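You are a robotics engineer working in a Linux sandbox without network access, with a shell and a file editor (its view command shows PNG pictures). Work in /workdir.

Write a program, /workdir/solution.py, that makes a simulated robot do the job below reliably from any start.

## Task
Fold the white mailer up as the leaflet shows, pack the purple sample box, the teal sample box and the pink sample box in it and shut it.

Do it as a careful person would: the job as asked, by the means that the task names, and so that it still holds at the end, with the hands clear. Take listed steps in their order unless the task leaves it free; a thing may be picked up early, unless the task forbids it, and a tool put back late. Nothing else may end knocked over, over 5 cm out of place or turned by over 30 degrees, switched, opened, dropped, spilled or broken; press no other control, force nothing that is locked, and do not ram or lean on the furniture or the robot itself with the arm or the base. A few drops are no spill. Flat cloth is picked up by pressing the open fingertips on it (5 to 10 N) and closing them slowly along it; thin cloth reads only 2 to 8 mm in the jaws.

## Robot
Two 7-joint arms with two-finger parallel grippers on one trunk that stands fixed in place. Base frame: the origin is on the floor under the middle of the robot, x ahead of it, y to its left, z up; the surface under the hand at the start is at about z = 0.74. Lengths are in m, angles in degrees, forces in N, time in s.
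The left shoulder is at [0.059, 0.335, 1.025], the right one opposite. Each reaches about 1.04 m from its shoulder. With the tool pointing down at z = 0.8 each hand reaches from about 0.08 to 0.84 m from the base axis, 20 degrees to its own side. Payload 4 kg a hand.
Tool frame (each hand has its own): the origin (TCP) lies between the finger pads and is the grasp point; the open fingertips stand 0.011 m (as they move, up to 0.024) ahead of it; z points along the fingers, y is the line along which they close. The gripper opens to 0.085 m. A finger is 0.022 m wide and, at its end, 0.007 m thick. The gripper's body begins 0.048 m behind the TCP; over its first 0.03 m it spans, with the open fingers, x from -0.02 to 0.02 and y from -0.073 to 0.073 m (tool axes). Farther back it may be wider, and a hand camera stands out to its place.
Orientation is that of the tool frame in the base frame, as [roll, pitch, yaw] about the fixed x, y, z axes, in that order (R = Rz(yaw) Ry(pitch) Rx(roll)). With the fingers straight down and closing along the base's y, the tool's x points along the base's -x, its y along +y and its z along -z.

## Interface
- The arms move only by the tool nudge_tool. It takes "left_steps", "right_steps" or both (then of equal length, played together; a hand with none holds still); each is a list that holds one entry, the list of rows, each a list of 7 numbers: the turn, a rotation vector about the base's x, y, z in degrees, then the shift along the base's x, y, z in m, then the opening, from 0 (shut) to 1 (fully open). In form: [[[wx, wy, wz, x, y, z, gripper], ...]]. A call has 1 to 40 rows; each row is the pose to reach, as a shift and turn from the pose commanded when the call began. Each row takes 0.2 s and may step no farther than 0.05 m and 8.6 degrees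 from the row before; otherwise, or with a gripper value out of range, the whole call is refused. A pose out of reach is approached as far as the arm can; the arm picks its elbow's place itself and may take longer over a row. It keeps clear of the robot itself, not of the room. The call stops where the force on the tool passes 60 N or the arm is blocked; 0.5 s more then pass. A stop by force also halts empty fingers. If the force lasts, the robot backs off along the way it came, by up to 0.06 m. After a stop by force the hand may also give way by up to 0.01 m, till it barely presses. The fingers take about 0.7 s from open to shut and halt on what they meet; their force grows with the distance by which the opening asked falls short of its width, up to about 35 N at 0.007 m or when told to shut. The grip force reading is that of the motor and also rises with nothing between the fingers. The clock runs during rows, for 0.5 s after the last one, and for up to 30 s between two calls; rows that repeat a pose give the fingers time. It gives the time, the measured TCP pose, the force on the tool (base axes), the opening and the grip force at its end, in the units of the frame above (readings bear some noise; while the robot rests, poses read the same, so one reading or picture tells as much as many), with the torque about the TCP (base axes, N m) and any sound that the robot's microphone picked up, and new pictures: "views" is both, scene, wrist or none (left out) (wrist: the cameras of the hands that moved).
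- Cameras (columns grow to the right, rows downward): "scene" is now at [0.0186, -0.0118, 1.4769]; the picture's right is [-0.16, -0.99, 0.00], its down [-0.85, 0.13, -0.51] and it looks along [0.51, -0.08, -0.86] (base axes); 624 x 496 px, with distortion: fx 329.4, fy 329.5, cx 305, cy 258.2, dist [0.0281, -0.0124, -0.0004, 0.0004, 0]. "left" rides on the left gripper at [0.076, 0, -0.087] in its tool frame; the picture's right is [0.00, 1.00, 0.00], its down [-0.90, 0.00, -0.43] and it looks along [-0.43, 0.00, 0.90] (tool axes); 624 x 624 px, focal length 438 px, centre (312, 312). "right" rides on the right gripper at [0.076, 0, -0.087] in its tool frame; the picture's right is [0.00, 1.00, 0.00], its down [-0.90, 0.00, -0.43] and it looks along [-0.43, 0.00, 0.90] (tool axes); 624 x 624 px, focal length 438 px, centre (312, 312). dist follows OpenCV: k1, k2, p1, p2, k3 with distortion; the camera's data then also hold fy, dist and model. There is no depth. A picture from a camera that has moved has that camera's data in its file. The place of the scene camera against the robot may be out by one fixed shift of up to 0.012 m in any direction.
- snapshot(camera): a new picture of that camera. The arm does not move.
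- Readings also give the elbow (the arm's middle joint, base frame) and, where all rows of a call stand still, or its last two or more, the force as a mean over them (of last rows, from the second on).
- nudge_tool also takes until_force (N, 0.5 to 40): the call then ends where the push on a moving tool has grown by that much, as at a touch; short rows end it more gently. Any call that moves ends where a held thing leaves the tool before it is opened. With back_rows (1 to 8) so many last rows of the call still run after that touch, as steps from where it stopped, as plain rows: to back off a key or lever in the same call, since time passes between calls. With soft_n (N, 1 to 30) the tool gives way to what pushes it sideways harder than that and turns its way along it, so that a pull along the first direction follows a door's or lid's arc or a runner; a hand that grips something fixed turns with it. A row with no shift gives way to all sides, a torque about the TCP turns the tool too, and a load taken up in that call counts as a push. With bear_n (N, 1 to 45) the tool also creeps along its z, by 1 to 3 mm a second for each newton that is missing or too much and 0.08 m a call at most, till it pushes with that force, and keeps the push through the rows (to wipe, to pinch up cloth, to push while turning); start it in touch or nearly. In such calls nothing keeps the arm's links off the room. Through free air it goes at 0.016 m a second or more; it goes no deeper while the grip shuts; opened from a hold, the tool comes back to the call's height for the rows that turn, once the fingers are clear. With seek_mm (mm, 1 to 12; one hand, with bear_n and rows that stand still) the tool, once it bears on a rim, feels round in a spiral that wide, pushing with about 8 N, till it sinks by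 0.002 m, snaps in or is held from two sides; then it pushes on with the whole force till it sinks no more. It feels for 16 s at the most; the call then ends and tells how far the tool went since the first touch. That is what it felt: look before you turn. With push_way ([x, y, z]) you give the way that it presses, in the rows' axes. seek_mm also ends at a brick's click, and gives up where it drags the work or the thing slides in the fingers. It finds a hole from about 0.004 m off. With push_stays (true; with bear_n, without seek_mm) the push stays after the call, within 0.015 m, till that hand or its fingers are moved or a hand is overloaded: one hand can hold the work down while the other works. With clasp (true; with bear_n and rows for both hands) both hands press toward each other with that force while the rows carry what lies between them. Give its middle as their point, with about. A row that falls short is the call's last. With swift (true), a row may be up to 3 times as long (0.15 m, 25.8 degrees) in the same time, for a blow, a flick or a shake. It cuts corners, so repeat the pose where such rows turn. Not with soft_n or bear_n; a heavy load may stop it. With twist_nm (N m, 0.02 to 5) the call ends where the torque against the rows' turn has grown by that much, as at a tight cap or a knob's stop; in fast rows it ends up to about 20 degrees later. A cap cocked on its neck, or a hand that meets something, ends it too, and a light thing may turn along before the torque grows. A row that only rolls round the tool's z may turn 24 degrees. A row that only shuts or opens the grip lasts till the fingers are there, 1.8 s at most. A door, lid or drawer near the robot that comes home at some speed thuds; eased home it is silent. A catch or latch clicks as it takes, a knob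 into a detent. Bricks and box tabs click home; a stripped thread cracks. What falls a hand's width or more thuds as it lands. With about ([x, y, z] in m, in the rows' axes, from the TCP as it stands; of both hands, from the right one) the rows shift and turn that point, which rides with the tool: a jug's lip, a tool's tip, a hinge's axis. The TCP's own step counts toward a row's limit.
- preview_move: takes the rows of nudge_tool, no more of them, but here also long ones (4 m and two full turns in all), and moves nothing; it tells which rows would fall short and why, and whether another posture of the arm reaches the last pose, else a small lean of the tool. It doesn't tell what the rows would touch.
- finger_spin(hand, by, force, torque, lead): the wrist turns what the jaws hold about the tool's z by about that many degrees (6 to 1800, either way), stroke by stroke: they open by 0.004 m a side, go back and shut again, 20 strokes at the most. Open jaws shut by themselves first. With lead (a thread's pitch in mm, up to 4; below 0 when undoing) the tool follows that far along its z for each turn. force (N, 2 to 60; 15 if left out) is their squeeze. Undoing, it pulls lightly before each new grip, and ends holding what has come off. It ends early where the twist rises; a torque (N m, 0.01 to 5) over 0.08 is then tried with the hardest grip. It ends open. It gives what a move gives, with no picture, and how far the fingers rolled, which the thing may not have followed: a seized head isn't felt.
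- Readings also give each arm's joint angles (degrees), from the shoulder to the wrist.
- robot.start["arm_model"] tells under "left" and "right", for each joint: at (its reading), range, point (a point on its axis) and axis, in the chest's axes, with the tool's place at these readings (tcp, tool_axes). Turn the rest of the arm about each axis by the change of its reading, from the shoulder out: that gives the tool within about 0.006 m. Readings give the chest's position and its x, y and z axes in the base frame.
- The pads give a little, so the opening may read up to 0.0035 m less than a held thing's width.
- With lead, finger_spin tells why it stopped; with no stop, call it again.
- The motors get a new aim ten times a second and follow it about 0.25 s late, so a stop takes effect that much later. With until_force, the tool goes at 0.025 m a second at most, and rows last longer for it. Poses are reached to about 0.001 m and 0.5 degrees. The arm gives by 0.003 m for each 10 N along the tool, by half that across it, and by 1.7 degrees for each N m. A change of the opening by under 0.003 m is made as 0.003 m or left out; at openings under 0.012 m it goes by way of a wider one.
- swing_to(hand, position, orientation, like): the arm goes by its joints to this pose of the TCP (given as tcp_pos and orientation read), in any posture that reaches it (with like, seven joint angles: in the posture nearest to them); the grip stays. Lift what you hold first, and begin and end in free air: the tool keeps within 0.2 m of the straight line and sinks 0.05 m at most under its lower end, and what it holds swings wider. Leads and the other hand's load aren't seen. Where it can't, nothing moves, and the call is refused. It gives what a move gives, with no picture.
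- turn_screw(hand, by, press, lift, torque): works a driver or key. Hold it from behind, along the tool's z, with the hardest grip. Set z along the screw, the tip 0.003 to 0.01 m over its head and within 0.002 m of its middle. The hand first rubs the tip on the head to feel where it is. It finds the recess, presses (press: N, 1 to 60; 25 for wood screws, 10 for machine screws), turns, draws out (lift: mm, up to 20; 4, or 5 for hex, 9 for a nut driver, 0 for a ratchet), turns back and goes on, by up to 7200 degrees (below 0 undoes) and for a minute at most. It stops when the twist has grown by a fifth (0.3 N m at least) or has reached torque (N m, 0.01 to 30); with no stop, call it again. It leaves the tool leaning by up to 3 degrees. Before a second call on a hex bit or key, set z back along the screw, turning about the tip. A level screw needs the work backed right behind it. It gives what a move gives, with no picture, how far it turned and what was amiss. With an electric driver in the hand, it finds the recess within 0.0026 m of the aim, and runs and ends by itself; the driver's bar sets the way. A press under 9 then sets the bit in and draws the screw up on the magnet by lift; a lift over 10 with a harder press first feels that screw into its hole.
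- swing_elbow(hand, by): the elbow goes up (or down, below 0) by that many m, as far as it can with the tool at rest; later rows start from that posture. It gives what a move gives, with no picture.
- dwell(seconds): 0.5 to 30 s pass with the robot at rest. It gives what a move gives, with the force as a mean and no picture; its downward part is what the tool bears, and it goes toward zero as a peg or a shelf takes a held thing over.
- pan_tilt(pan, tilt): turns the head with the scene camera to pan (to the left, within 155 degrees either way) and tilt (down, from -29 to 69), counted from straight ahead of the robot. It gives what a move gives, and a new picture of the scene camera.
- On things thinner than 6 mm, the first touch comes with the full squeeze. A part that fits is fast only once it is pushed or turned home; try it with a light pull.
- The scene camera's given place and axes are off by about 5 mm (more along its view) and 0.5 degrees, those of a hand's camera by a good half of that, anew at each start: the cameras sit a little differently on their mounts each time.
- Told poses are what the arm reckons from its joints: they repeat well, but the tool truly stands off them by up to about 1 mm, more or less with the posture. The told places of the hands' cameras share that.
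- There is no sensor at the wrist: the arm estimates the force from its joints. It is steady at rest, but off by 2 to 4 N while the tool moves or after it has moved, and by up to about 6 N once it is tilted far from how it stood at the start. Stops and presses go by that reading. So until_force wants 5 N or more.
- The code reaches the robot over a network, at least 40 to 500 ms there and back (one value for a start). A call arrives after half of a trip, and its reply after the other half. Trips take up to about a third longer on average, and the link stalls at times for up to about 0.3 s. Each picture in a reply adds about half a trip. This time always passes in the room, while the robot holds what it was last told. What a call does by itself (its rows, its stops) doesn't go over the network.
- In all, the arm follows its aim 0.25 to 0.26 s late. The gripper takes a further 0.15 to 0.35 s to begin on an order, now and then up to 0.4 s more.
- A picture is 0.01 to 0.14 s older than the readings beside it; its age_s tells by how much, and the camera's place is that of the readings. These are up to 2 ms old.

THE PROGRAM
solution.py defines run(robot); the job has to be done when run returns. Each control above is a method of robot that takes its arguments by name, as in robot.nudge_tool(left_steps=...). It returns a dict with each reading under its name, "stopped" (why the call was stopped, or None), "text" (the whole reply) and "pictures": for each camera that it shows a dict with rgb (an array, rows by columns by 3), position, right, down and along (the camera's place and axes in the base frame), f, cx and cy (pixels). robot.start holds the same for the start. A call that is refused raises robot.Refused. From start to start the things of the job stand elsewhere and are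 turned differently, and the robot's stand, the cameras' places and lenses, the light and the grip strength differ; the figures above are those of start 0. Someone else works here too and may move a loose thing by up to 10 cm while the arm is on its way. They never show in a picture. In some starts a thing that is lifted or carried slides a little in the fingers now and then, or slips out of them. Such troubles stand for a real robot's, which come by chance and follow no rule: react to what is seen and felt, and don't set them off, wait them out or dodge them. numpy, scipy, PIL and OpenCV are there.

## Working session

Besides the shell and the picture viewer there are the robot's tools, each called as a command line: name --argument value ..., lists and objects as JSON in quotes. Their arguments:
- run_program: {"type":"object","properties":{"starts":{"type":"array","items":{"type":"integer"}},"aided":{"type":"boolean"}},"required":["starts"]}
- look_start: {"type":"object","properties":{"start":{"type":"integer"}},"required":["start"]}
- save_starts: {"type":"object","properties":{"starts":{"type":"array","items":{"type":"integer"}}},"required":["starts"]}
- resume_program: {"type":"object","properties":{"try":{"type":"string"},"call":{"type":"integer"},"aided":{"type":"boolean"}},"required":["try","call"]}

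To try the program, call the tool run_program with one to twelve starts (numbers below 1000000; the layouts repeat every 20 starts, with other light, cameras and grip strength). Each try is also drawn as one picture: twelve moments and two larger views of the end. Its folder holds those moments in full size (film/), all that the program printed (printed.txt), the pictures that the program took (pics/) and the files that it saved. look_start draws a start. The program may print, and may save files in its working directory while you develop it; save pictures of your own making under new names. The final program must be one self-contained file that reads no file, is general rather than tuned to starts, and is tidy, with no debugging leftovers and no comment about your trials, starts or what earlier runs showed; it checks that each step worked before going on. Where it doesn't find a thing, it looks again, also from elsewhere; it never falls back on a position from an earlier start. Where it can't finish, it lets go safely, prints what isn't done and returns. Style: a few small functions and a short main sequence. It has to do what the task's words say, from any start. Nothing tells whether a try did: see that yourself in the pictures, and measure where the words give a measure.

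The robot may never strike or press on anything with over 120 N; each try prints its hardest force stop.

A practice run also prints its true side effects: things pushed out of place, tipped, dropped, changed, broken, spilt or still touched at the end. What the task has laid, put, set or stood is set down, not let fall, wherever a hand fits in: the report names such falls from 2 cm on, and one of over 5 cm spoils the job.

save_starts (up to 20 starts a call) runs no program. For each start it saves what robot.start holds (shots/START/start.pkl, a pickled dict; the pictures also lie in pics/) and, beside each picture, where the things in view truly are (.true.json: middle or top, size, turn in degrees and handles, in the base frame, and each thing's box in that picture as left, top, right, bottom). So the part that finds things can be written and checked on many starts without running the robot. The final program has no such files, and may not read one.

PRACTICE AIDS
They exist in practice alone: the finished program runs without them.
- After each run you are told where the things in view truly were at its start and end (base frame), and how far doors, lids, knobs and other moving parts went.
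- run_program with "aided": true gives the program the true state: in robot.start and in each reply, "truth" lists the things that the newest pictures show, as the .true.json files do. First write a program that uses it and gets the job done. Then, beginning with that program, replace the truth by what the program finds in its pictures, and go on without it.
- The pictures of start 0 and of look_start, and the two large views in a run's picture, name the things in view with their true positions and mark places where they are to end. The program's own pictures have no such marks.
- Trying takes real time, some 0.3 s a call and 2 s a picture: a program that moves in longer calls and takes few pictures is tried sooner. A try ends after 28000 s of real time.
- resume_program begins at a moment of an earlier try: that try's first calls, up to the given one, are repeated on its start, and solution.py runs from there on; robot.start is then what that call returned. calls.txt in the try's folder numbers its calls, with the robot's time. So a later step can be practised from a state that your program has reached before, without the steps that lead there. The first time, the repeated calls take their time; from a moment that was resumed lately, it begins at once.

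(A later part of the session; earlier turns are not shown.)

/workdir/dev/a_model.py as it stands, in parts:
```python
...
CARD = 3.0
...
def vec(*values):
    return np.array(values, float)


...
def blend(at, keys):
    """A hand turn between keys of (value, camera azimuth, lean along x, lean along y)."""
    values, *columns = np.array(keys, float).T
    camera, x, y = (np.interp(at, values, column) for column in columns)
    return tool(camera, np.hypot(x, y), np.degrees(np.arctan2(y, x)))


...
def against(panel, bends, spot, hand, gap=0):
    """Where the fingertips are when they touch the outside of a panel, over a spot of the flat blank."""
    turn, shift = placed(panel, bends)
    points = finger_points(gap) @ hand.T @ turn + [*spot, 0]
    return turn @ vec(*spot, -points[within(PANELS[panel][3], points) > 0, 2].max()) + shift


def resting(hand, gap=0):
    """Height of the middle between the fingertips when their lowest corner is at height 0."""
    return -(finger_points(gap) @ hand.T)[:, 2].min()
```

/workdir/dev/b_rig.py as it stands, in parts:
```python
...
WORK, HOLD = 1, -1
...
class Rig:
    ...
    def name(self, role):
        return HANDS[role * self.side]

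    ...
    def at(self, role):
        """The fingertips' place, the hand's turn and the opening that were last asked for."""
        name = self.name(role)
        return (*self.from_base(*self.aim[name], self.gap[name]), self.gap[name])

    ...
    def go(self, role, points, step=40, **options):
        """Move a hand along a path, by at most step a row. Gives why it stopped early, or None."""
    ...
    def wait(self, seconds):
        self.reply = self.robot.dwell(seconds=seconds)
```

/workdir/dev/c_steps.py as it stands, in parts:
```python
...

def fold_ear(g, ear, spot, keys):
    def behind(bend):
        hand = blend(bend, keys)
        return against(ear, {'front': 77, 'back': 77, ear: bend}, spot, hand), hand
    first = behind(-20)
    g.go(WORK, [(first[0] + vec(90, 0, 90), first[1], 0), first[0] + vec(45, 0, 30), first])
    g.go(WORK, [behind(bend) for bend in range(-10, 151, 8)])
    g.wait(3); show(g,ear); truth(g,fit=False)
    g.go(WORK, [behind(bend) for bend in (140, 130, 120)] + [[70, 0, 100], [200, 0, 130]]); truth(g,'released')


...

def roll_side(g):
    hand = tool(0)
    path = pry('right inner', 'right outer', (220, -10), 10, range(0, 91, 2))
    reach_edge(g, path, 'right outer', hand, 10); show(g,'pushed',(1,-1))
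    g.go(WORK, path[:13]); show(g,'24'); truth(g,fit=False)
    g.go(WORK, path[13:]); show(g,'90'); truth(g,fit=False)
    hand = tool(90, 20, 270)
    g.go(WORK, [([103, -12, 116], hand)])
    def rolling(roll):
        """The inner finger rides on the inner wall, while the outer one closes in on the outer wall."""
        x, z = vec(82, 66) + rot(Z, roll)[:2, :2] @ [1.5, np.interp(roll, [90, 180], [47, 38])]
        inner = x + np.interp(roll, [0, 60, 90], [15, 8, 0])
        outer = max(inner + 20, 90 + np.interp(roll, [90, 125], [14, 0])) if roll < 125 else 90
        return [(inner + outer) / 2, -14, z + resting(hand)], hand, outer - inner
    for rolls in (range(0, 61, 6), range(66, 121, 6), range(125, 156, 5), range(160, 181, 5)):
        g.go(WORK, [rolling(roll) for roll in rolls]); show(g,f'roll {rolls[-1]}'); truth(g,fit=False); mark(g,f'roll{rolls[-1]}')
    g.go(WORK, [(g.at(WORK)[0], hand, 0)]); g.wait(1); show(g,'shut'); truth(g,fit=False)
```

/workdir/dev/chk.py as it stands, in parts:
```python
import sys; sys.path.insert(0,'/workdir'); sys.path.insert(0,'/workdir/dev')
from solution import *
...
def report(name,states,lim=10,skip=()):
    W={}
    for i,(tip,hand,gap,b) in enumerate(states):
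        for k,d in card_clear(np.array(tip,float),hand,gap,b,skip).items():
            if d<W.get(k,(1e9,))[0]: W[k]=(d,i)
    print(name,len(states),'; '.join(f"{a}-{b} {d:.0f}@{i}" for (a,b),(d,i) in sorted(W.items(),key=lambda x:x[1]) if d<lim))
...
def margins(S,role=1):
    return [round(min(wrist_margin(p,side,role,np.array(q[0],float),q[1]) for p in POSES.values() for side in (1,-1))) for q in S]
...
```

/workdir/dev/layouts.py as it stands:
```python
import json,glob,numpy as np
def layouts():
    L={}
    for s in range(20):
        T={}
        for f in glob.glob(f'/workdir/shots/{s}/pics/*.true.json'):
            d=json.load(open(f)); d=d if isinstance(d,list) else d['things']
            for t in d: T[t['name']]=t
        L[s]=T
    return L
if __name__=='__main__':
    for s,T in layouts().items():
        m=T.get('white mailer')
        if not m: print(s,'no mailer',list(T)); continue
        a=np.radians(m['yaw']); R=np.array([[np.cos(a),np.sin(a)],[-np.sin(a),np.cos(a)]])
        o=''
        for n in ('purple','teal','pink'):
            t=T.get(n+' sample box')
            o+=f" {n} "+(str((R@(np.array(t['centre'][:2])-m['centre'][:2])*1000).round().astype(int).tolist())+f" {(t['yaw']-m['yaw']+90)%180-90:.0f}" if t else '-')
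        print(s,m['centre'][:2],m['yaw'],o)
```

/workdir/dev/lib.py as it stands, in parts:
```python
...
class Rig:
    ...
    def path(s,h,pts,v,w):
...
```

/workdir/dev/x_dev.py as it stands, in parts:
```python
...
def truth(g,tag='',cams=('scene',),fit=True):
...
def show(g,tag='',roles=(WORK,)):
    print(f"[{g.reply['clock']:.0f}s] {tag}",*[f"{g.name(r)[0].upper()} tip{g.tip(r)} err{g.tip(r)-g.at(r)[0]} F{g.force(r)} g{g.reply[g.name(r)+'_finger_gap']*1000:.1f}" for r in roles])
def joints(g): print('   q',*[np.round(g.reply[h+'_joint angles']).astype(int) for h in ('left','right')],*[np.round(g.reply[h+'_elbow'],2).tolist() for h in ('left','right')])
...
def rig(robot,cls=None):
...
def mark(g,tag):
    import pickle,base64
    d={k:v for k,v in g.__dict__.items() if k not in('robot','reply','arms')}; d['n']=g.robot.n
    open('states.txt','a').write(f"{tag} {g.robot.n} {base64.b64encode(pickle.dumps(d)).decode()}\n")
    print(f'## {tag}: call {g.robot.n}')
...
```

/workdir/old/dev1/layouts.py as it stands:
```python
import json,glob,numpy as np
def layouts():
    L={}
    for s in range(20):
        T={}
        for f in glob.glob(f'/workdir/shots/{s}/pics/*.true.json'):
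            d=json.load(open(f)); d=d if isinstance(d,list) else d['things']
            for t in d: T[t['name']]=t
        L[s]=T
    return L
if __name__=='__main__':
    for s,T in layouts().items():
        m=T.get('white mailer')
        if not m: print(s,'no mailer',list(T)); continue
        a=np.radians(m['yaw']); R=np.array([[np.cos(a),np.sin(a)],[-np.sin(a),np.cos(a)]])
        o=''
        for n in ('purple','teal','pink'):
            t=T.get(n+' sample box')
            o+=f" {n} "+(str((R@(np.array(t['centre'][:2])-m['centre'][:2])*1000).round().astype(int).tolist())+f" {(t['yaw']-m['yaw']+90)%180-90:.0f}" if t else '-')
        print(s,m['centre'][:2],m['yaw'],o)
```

resume_program --try "017_start19" --call 19 --aided true

```text
start 19: the program ran to its end; ended at 179 s after 43 calls; force stops 0; side effects: mailer right inner is still touched; picture: runs/020_start19/film.png
truly, at the start (base frame, m): white mailer middle [0.503, 0.064, 0.741], turned -90.0 degrees; purple sample box middle [0.577, 0.346, 0.748], turned -86.0 degrees; white mailer inside top [0.507, 0.064, 0.743], turned -90.0 degrees; teal sample box middle [0.703, 0.358, 0.748], turned 169.0 degrees; pink sample box middle [0.738, -0.131, 0.748], turned 98.0 degrees; white mailer right front ear middle [0.415, -0.045, 0.741], turned to -0.0 degrees (shut 90.0, open 0.0); white mailer right outer wall middle [0.502, -0.056, 0.741], turned to -0.0 degrees (shut 90.0, open 0.0); white mailer right wall top middle [0.501, -0.091, 0.741], turned to 0.0 degrees (shut 90.0, open 0.0); white mailer right inner wall middle [0.501, -0.125, 0.741], turned to 0.0 degrees (shut 90.0, open 0.0); white mailer front wall middle [0.415, 0.065, 0.741], turned to 0.0 degrees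 (shut 90.0, open 0.0); white mailer right back ear middle [0.588, -0.046, 0.741], turned to 0.0 degrees (shut 90.0, open 0.0); roller bush middle [0.65, 0.57, 0.745], turned -90.0 degrees; white mailer back wall middle [0.591, 0.064, 0.741], turned to -0.0 degrees (shut 90.0, open 0.0); pinch roller middle [0.73, 0.53, 0.751], turned -90.0 degrees; roller bush middle [0.65, 0.63, 0.745], turned -90.0 degrees; white mailer left inner wall middle [0.504, 0.253, 0.741], turned to 0.0 degrees (shut 90.0, open 0.0)
truly, at the end (base frame, m): white mailer middle [0.522, 0.063, 0.742], turned -94.0 degrees; purple sample box middle [0.577, 0.346, 0.748], turned -86.0 degrees; white mailer inside top [0.526, 0.063, 0.743], turned -94.0 degrees; pink sample box middle [0.738, -0.131, 0.748], turned 98.0 degrees; white mailer right inner wall middle [0.509, -0.125, 0.741], turned to 0.2 degrees (shut 90.0, open 0.0); white mailer right wall top middle [0.511, -0.091, 0.741], turned to -0.2 degrees (shut 90.0, open 0.0); white mailer right outer wall middle [0.514, -0.056, 0.741], turned to 0.1 degrees (shut 90.0, open 0.0); white mailer right back ear middle [0.587, -0.052, 0.767], turned to 0.2 degrees (shut 90.0, open 0.0); white mailer right front ear middle [0.451, -0.042, 0.771], turned to -0.7 degrees (shut 90.0, open 0.0); white mailer left inner wall middle [0.536, 0.252, 0.743], turned to 1.2 degrees (shut 90.0, open 0.0); white mailer left front ear middle [0.469, 0.177, 0.772], turned to 3.9 degrees (shut 90.0, open 0.0); white mailer left wall top middle [0.534, 0.218, 0.742], turned to 1.2 degrees (shut 90.0, open 0.0); white mailer right lid wing middle [0.636, -0.046, 0.84], turned to 0.2 degrees (shut 90.0, open 0.0); white mailer left outer wall middle [0.531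, 0.183, 0.742], turned to -0.2 degrees (shut 90.0, open 0.0); white mailer left lid wing middle [0.633, 0.143, 0.852], turned to 61.9 degrees (shut 90.0, open 0.0); white mailer left back ear middle [0.581, 0.148, 0.78], turned to 80.6 degrees (shut 90.0, open 0.0)
truly, parts that move: white mailer right front ear turns from 90 (shut) to 0 (open) degrees: -0 at the start, -0.8 to -0 on the way, -0.7 at the end; white mailer right outer wall turns from 90 (shut) to 0 (open) degrees: -0 at the start, -0 to 2.3 on the way, 0.1 at the end; white mailer right wall top turns from 90 (shut) to 0 (open) degrees: 0 at the start, -0.2 to 2.7 on the way, -0.2 at the end; white mailer right inner wall turns from 90 (shut) to 0 (open) degrees: 0 at the start, 0 to 2.6 on the way, 0.2 at the end; white mailer front wall turns from 90 (shut) to 0 (open) degrees: 0 at the start, 0 to 114 on the way, 113.9 at the end; white mailer right back ear turns from 90 (shut) to 0 (open) degrees: 0 at the start, -1.5 to 0.2 on the way, 0.2 at the end; white mailer back wall turns from 90 (shut) to 0 (open) degrees: -0 at the start, -0 to 82.9 on the way, 56.8 at the end; white mailer left inner wall turns from 90 (shut) to 0 (open) degrees: 0 at the start, -0.3 to 1.3 on the way, 1.2 at the end
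  T start [510.6  63.8 -90. ] z741 t0 front=78
  T pinned [507.8  64.6 -90. ] z741 t0 front=78
[95s] pushed L tip[ 80.2 244.9   1. ] err[ 6.2  1.9 -0. ] F[7.2 2.1 0.8] g0.0 R tip[-9.5 -9.7  2.6] err[ 1.3  2.5 19.6] F[-3.1 -5.  30.6] g86.1
[105s] 90 L tip[ 81.2  62.7 182.6] err[ 7.2  1.4 -1.4] F[11.3  0.5 -1.4] g0.0
  T  [510.6  64.  -91.1] z741 t0 back=83 front=78 lid=9
  T released [510.6  64.  -91.1] z741 t0 back=38 front=78
## lifted: call 36
  T pinned [510.1  64.1 -91.1] z742 t0 back=37
[134s] 64 L tip[ 50.7 179.4 150.9] err[ 0.7  1.3 -1. ] F[ 1.2 -0.4 -1.7] g0.0
  T  [510.1  64.1 -91.1] z746 t3 back=55 lid=2 RO=2
[143s] over L tip[ 50.  -90.3 117.9] err[-0.   0.8 -1. ] F[ 0.8 -0.2  0.6] g0.0
  T  [510.1  64.1 -91.1] z742 t0 front=78 lid=10
  T back [510.2  64.1 -91.1] z742 t0 back=75 front=78
   q [-17  65 -36  39  -1  89 -77] [  12   48  -16   96   15   38 -126] [0.42, 0.45, 1.21] [0.36, -0.27, 1.31]
## back: call 50
[160s] right back ear L tip[55.9 34.8 39.7] err[ 0.8  0.3 -1.3] F[ 2.1 -1.9 -0.4] g0.0
  T  [510.8  62.6 -91.1] z758 t7 back=53 front=78 LO=-2 LW=62 RI=2 RO=2 RT=2
  T released [511.   64.  -91.1] z742 t0 LBE=81 LW=62
[175s] right front ear L tip[ 63.5 -34.   47.7] err[ 0.2  0.  -0.6] F[ 0.7 -1.   1.2] g0.0
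  T  [520.6  63.2 -94. ] z742 t0 back=57 front=114 LFE=4
  T released [522.3  63.  -94. ] z742 t0 LBE=81 LFE=4 LW=62
   q [  2  32 -13  95  13  57 -90] [  12   47  -16   96   15   37 -126] [0.28, 0.33, 1.38] [0.36, -0.27, 1.31]
## ears1: call 62
```

View /workdir/runs/020_start19/film.png

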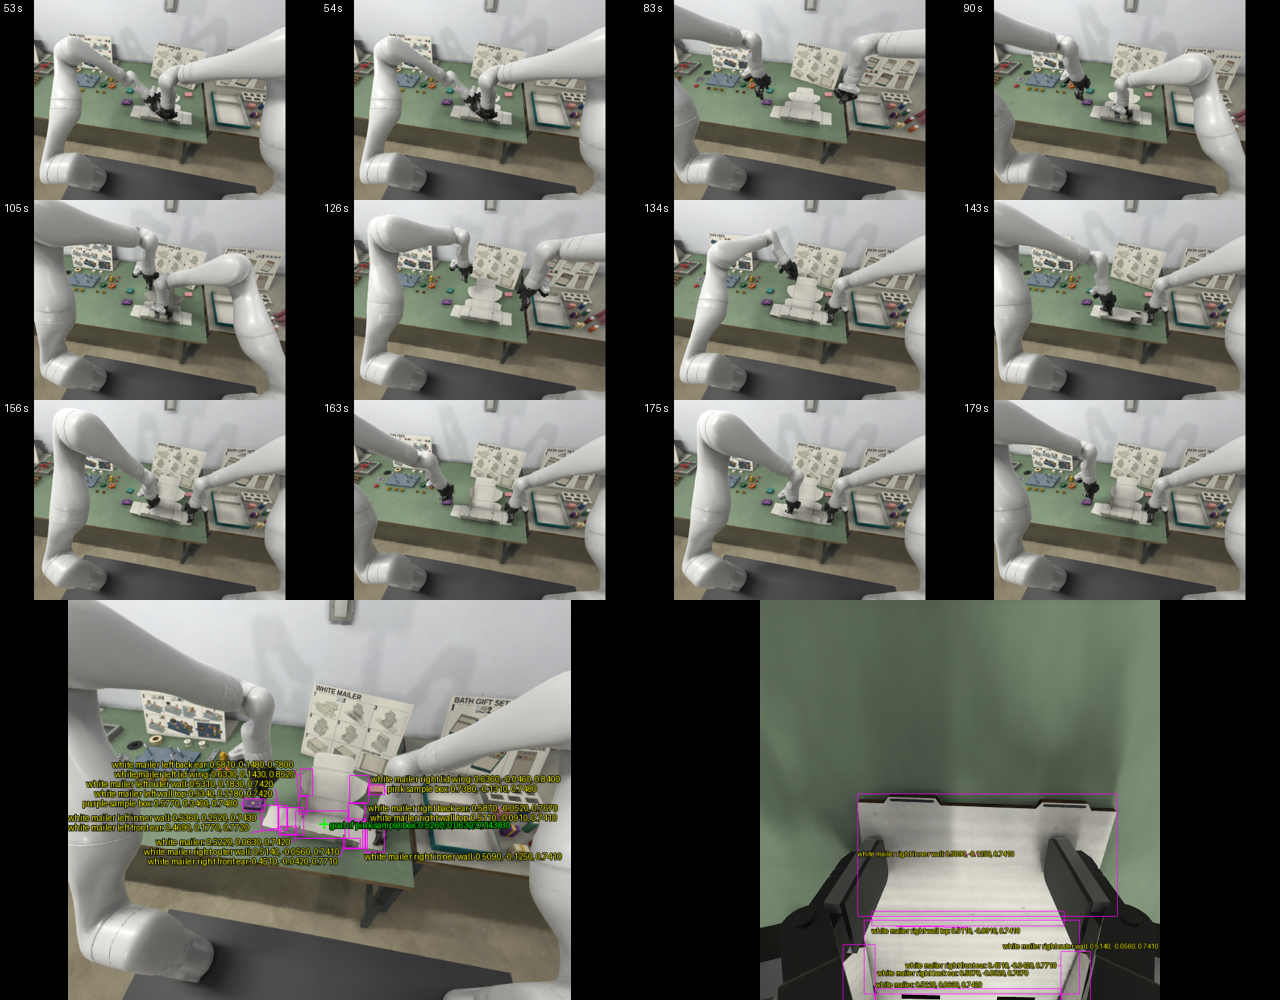

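```bash
cd /workdir; sed -n '46,64p' runs/020_start19/calls.txt | tr '\n' ';'; ls runs/020_start19/film runs/020_start19/pics | tr '\n' ' '
```

```text
46 143.2 s dwell;47 143.3 s snapshot;48 146.3 s nudge_tool;49 147.8 s nudge_tool;50 147.9 s snapshot;51 150.9 s nudge_tool;52 155.9 s nudge_tool;53 159.6 s dwell;54 159.7 s snapshot;55 163.1 s nudge_tool;56 163.2 s snapshot;57 166.3 s nudge_tool;58 171.2 s nudge_tool;59 174.9 s dwell;60 175.1 s snapshot;61 178.4 s nudge_tool;62 178.6 s snapshot;runs/020_start19/film: 00_53s.png 01_54s.png 02_83s.png 03_90s.png 04_105s.png 05_126s.png 06_134s.png 07_143s.png 08_156s.png 09_163s.png 10_175s.png 11_179s.png  runs/020_start19/pics: 028_scene.json 028_scene.png 029_scene.json 029_scene.png 041_scene.json 041_scene.png 047_scene.json 047_scene.png 049_scene.json 049_scene.png 055_scene.json 055_scene.png 058_scene.json 058_scene.png 062_scene.json 062_scene.png 065_scene.json 065_scene.png 070_scene.json 070_scene.png 072_scene.json 072_scene.png 077_scene.json 077_scene.png 079_scene.json 079_scene.png 
```

```bash
cd /workdir; python3 - <<'E'
s=open('dev/c_steps.py').read()
a=s.index('def fold_ear('); b=s.index('def roll_side(')
s=s[:a]+'''EARS = {'right back ear': ((127, 69), [(0, 0, 38, 13), (60, 0, 40, 8), (90, 10, 34, -8), (125, 20, 14, -19)]),
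        'right front ear': ((123, -69), [(0, 0, 36, -5), (60, 0, 26, 0), (110, 20, 13, 5), (145, 45, 6, 8)])}


def behind_ear(ear, bend):
    spot, keys = EARS[ear]
    hand = blend(bend, keys)
    tip = against(ear, {'front': 80, 'back': 80, ear: bend}, spot, hand)
    return vec(*tip[:2], CARD + 3 + resting(hand)), hand


def fold_ear(g, ear):
    first = behind_ear(ear, -15)
    g.go(WORK, [(first[0] + vec(70, 0, 90), first[1], 0), first[0] + vec(35, 0, 15), first])
    for bends in (range(-10, 21, 6), range(26, 61, 8), range(66, 101, 8), range(104, 129, 8), range(134, 151, 8)):
        g.go(WORK, [behind_ear(ear, bend) for bend in bends]); show(g,f'{ear} {bends[-1]}'); truth(g,cams=('scene',g.name(WORK)),fit=False)
    g.wait(3)
    g.go(WORK, [behind_ear(ear, bend) for bend in (140, 130, 120)])
    g.go(WORK, [g.at(WORK)[0] + vec(0, 0, 70), [200, 0, 130]]); truth(g,'released',cams=('scene',g.name(WORK)))


def fold_ears(g):
    for ear in EARS:
        fold_ear(g, ear)


'''+s[b:]
open('dev/c_steps.py','w').write(s)
E
cat > dev/e.py <<'E'
def run(robot):
    g=rig(robot)
    fold_ears(g); joints(g); mark(g,'ears1')
E
dev/res 020 back; dev/mk dev/e.py
cat > tmp/c1.py <<'E'
import sys; sys.path.insert(0,'/workdir/dev')
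from chk import *
for ear in EARS:
    S=[(*behind_ear(ear,b),0,{'front':80,'back':80,'right back ear':85,ear:b}) for b in range(-15,151,10)]
    report(ear,S,16); print(margins(S)); print(np.array([s[0] for s in S[::4]]).round().tolist())
E
python3 tmp/c1.py
```

```text
back 50
right back ear 17 finger-right back ear -1@16; finger-right outer 3@10; finger-floor 3@14; knuckle-right front ear 4@14; knuckle-front 5@15; finger-table 6@10; knuckle-right wing 6@10; knuckle-right back ear 8@13; finger-right top 12@4
[-19, -11, 1, 14, 12, -1, -11, -20, -36, -56, -69, -63, -38, -32, -30, -22, -14]
[[119.0, 95.0, 14.0], [130.0, 55.0, 14.0], [114.0, 26.0, 13.0], [86.0, 15.0, 12.0], [56.0, 27.0, 10.0]]
right front ear 17 finger-right front ear -1@15; camera-right wing -1@16; finger-right back ear -1@12; knuckle-right back ear -1@13; module-right wing 0@16; finger-right outer 3@8; finger-floor 3@13; knuckle-right front ear 4@16; finger-table 6@8; knuckle-front 11@16; finger-right top 13@4; finger-front 15@16
[-132, -139, -139, -130, -117, -102, -85, -67, -47, -24, -1, 22, 45, 63, 74, 84, 94]
[[113.0, -102.0, 13.0], [129.0, -62.0, 12.0], [114.0, -31.0, 11.0], [87.0, -19.0, 9.0], [61.0, -27.0, 8.0]]
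```

```bash
cd /workdir; ls; ls dev runs; cat dev/a_model.py dev/b_rig.py
```

```text
__pycache__
dev
old
pics
runs
shots
solution.py
start0
tmp
dev:
a_model.py
b_rig.py
c_steps.py
chk.py
e.py
e1.py
e2.py
e3.py
e4.py
e5.py
e6.py
e7.py
kin.py
layouts.py
lib.py
mk
ops.py
res
state.py
x_dev.py

runs:
002_start0
003_start0
004_start0
005_start19
006_start19
007_start19
008_start19
009_start19
010_start19
011_start19
012_start19
013_start19
014_start19
015_start19
016_start19
017_start19
018_start19
019_start19
020_start19
"""Fold a roll-end mailer, pack three sample boxes in it and shut it.

Lengths are in mm and angles in degrees. Moves are planned in the mailer's frame: the origin lies on the
table under the middle of its floor, x points to the right, y to the lid and z up.
"""
import cv2
import numpy as np
from scipy.spatial.transform import Rotation

X, Y, Z = np.eye(3)
TABLE = 740.0
CARD = 3.0
HANDS = {1: 'right', -1: 'left'}


class Failed(Exception):
    """A step could not be done."""


def vec(*values):
    return np.array(values, float)


def rot(axis, degrees):
    return Rotation.from_rotvec(np.asarray(axis, float) * degrees, degrees=True).as_matrix()


def rotvec(matrix):
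    return Rotation.from_matrix(matrix).as_rotvec(degrees=True)


def rect(x0, x1, y0, y1):
    return [(x0, y0), (x1, y0), (x1, y1), (x0, y1)]


# ---------------------------------------------------------------- the card

def cut_panels():
    """Each panel of the blank: its parent, a point of its crease, the way it extends and its outline."""
    ear = [(85, 59), (138, 59), (138, 101), (118, 116), (85, 118)]
    panels = {
        'floor': (None, None, None, rect(-88.2, 88.2, -56.5, 56.5)),
        'front': ('floor', (0, -56.5), (0, -1), rect(-85, 85, -119, -56.5)),
        'back': ('floor', (0, 56.5), (0, 1), rect(-85, 85, 56.5, 119.6)),
        'lid': ('back', (0, 119.6), (0, 1), rect(-77, 77, 119.6, 229.2)),
        'tuck': ('lid', (0, 229.2), (0, 1),
                 [(-74, 229.2), (74, 229.2), (74, 270), (58, 287), (-58, 287), (-74, 270)]),
    }
    for sign, side in HANDS.items():
        for name, parent, crease, outline in (
                ('front ear', 'front', 85, [(x, -y) for x, y in ear]),
                ('back ear', 'back', 85, ear),
                ('outer', 'floor', 88.2, rect(88.2, 151.3, -58, 58)),
                ('top', side + ' outer', 151.3, rect(151.3, 158.2, -55, 55)),
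                ('inner', side + ' top', 158.2, [(158.2, -54), (220, -50), (220, 50), (158.2, 54)]),
                ('wing', 'lid', 77, [(77, 121), (133, 166), (133, 202), (77, 222)])):
            panels[f'{side} {name}'] = (parent, (sign * crease, 0), (sign, 0), [(sign * x, y) for x, y in outline])
    return panels


PANELS = cut_panels()


def placed(panel, bends):
    """Turn and shift that take a panel from the flat blank to its place with the creases at these bends."""
    parent, crease, way, _ = PANELS[panel]
    if parent is None:
        return np.eye(3), np.zeros(3)
    turn, shift = placed(parent, bends)
    own = rot(np.cross([*way, 0], Z), bends.get(panel, 0))
    pivot = vec(*crease, CARD / 2)
    return turn @ own, shift + turn @ (pivot - own @ pivot)


def spot_on(panel, bends, x, y, z=0):
    turn, shift = placed(panel, bends)
    return turn @ vec(x, y, z) + shift


def within(outline, points):
    """How far points lie inside a convex outline (below 0: outside)."""
    corners = np.array(outline, float)
    normals = (np.roll(corners, -1, 0) - corners) @ [[0, 1], [-1, 0]]
    normals /= np.linalg.norm(normals, axis=1)[:, None]
    normals *= np.sign(np.sum((corners.mean(0) - corners) * normals, 1))[:, None]
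    return (points[..., :2] @ normals.T - np.sum(corners * normals, 1)).min(-1)


# ---------------------------------------------------------------- the hand

def tool(camera, lean=0, toward=0):
    """Fingers down, with the hand's camera at one azimuth and its body leaning toward another."""
    return rot(rot(Z, toward) @ Y, lean) @ rot(Z, camera) @ rot(X, 180)


def blend(at, keys):
    """A hand turn between keys of (value, camera azimuth, lean along x, lean along y)."""
    values, *columns = np.array(keys, float).T
    camera, x, y = (np.interp(at, values, column) for column in columns)
    return tool(camera, np.hypot(x, y), np.degrees(np.arctan2(y, x)))


def tip_ahead(gap):
    """How far the fingertips stand ahead of the TCP at this opening."""
    return np.sqrt(57.1 ** 2 - (gap / 2 - 4.9) ** 2) - 32.6


def finger_points(gap=0):
    """Points on the fingers, in tool axes from the middle between the fingertips."""
    return np.array([(x, side * y, -up) for up in range(0, 48, 2) for x in (-11, 0, 11) for side in (1, -1)
                     for y in (gap / 2, gap / 2 + (7 if up < 7 else 8.7 + 0.475 * up))])


def against(panel, bends, spot, hand, gap=0):
    """Where the fingertips are when they touch the outside of a panel, over a spot of the flat blank."""
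    turn, shift = placed(panel, bends)
    points = finger_points(gap) @ hand.T @ turn + [*spot, 0]
    return turn @ vec(*spot, -points[within(PANELS[panel][3], points) > 0, 2].max()) + shift


def resting(hand, gap=0):
    """Height of the middle between the fingertips when their lowest corner is at height 0."""
    return -(finger_points(gap) @ hand.T)[:, 2].min()


# ---------------------------------------------------------------- the arms

WORK, HOLD = 1, -1
WRIST, WRIST_SPAN = 333, (256, 722)


class Arm:
    """Kinematics of one arm, from the model that the robot gives."""

    def __init__(self, model, chest):
        self.zero = np.array(model['at'])
        self.limits = np.array(model['range'])
        self.points = (np.array(model['point']) + chest) * 1000
        self.axes = np.array(model['axis'])
        self.tcp = (np.array(model['tcp']) + chest) * 1000
        self.hand = np.array(model['tool_axes']).T

    def forward(self, joints):
        turn, shift, points, axes = np.eye(3), np.zeros(3), [], []
        for point, axis, own in zip(self.points, self.axes, rot(self.axes, (joints - self.zero)[:, None])):
            points.append(turn @ point + shift)
            axes.append(turn @ axis)
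            turn, shift = turn @ own, shift + turn @ (point - own @ point)
        return turn @ self.tcp + shift, turn @ self.hand, np.array(points), np.array(axes)

    def eased(self, tip, hand):
        """The hand, tilted about its fingertips no more than it takes to bring the wrist within reach."""
        for _ in range(40):
            out = tip - WRIST * hand[:, 2] - self.points[1]
            span = np.linalg.norm(out)
            excess = span - np.clip(span, *WRIST_SPAN)
            if abs(excess) < 0.5:
                break
            hand = rot(np.cross(hand[:, 2], out / span), np.clip(np.degrees(excess / WRIST), -2, 2)) @ hand
        return hand

    def inverse(self, place, hand, swivel):
        """Joint angles with the elbow up and swung outward by swivel."""
        joints, free = vec(0, 30, -swivel, 85, 15, 70, 0), [0, 1, 3, 4, 5, 6]
        for _ in range(60):
            tcp, turn, points, axes = self.forward(joints)
            error = np.r_[(place - tcp) / 300, np.radians(rotvec(hand @ turn.T))]
            slope = np.vstack([np.cross(axes, tcp - points).T / 300, axes.T])[:, free]
            step = np.degrees(np.linalg.solve(slope.T @ slope + 1e-3 * np.eye(6), slope.T @ error))
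            joints[free] += step / max(1, abs(step).max() / 15)
            if abs(step).max() < 0.05:
                break
        return (joints + 180) % 360 - 180


class Rig:
    """Moves the fingertips in the mailer's frame.

    With side = -1 that frame is mirrored and the hands swap, so that each step is written for the right side
    alone: the hand on that side is WORK and the other one is HOLD.
    """

    def __init__(self, robot):
        self.robot, self.reply, self.side = robot, robot.start, 1
        self.pose = np.zeros(3)
        self.arms = {name: Arm(robot.start['arm_model'][name], robot.start['chest position']) for name in HANDS.values()}
        self.aim = {name: self.reading(name) for name in HANDS.values()}
        self.gap = {name: min(85, self.reply[name + '_finger_gap'] * 1000) for name in HANDS.values()}

    def name(self, role):
        return HANDS[role * self.side]

    def reading(self, name):
        return (np.array(self.reply[name + '_tcp_pos']) * 1000,
                Rotation.from_euler('xyz', self.reply[name + '_orientation'], degrees=True).as_matrix())

    def frame(self):
        return rot(Z, self.pose[2]) * [self.side, 1, 1], vec(*self.pose[:2], TABLE)

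    def to_base(self, role, tip, hand, gap):
        turn, origin = self.frame()
        tip = origin + turn @ tip
        hand = self.arms[self.name(role)].eased(tip, turn @ hand * [1, self.side, 1])
        return tip - hand[:, 2] * tip_ahead(gap), hand

    def from_base(self, place, hand, gap):
        turn, origin = self.frame()
        return turn.T @ (place + hand[:, 2] * tip_ahead(gap) - origin), turn.T @ hand * [1, self.side, 1]

    def at(self, role):
        """The fingertips' place, the hand's turn and the opening that were last asked for."""
        name = self.name(role)
        return (*self.from_base(*self.aim[name], self.gap[name]), self.gap[name])

    def tip(self, role):
        name = self.name(role)
        return self.from_base(*self.reading(name), self.gap[name])[0]

    def force(self, role):
        return self.frame()[0].T @ self.reply[self.name(role) + '_wrist_force']

    def rows(self, role, points, step):
        """Cut a path into rows. A point is a place, or a tuple of place, hand turn and perhaps opening."""
        rows, last = [], self.at(role)
        for point in points:
            point = point if isinstance(point, tuple) else (point,)
            point = (np.array(point[0], float), *point[1:], *last[len(point):])
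            shift, turn, opening = point[0] - last[0], rotvec(point[1] @ last[1].T), point[2] - last[2]
            count = int(max(np.linalg.norm(shift) / step, np.linalg.norm(turn) / 8, abs(opening) / 25) * 0.999) + 1
            for share in np.arange(1, count + 1) / count:
                gap = last[2] + share * opening
                rows.append((*self.to_base(role, last[0] + share * shift, rot(turn, share) @ last[1], gap), gap))
            last = point
        return rows

    def go(self, role, points, step=40, **options):
        """Move a hand along a path, by at most step a row. Gives why it stopped early, or None."""
        name, rows = self.name(role), self.rows(role, points, step)
        while rows:
            place, hand = self.aim[name]
            batch = rows[:next((i for i, row in enumerate(rows) if np.linalg.norm(rotvec(row[1] @ hand.T)) > 165), 40)][:40]
            steps = [np.r_[rotvec(row[1] @ hand.T), (row[0] - place) / 1000, row[2] / 85].tolist() for row in batch]
            self.reply = self.robot.nudge_tool(**{name + '_steps': [steps]}, **options)
            why = self.reply['stopped'] or ('out of reach' if 'out of reach' in self.reply['text'] else None)
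            if why:
                self.aim[name] = self.reading(name)
                if 'left the tool' not in why:
                    return why
                nearest = np.argmin([np.linalg.norm(row[0] - self.aim[name][0]) for row in batch])
                rest = [(*self.from_base(*row), row[2]) for row in rows[nearest:]]
                rows = self.rows(role, rest, step)
            else:
                *self.aim[name], self.gap[name] = batch[-1]
                rows = rows[len(batch):]
        return None

    def swing(self, role, tip, hand, swivel=25):
        """Take a hand to a pose in free air by its joints."""
        name = self.name(role)
        place, hand = self.to_base(role, vec(*tip), hand, self.gap[name])
        self.reply = self.robot.swing_to(
            hand=name, position=(place / 1000).tolist(), like=self.arms[name].inverse(place, hand, swivel).tolist(),
            orientation=Rotation.from_matrix(hand).as_euler('xyz', degrees=True).tolist())
        self.aim[name] = self.reading(name)

    def wait(self, seconds):
        self.reply = self.robot.dwell(seconds=seconds)
```

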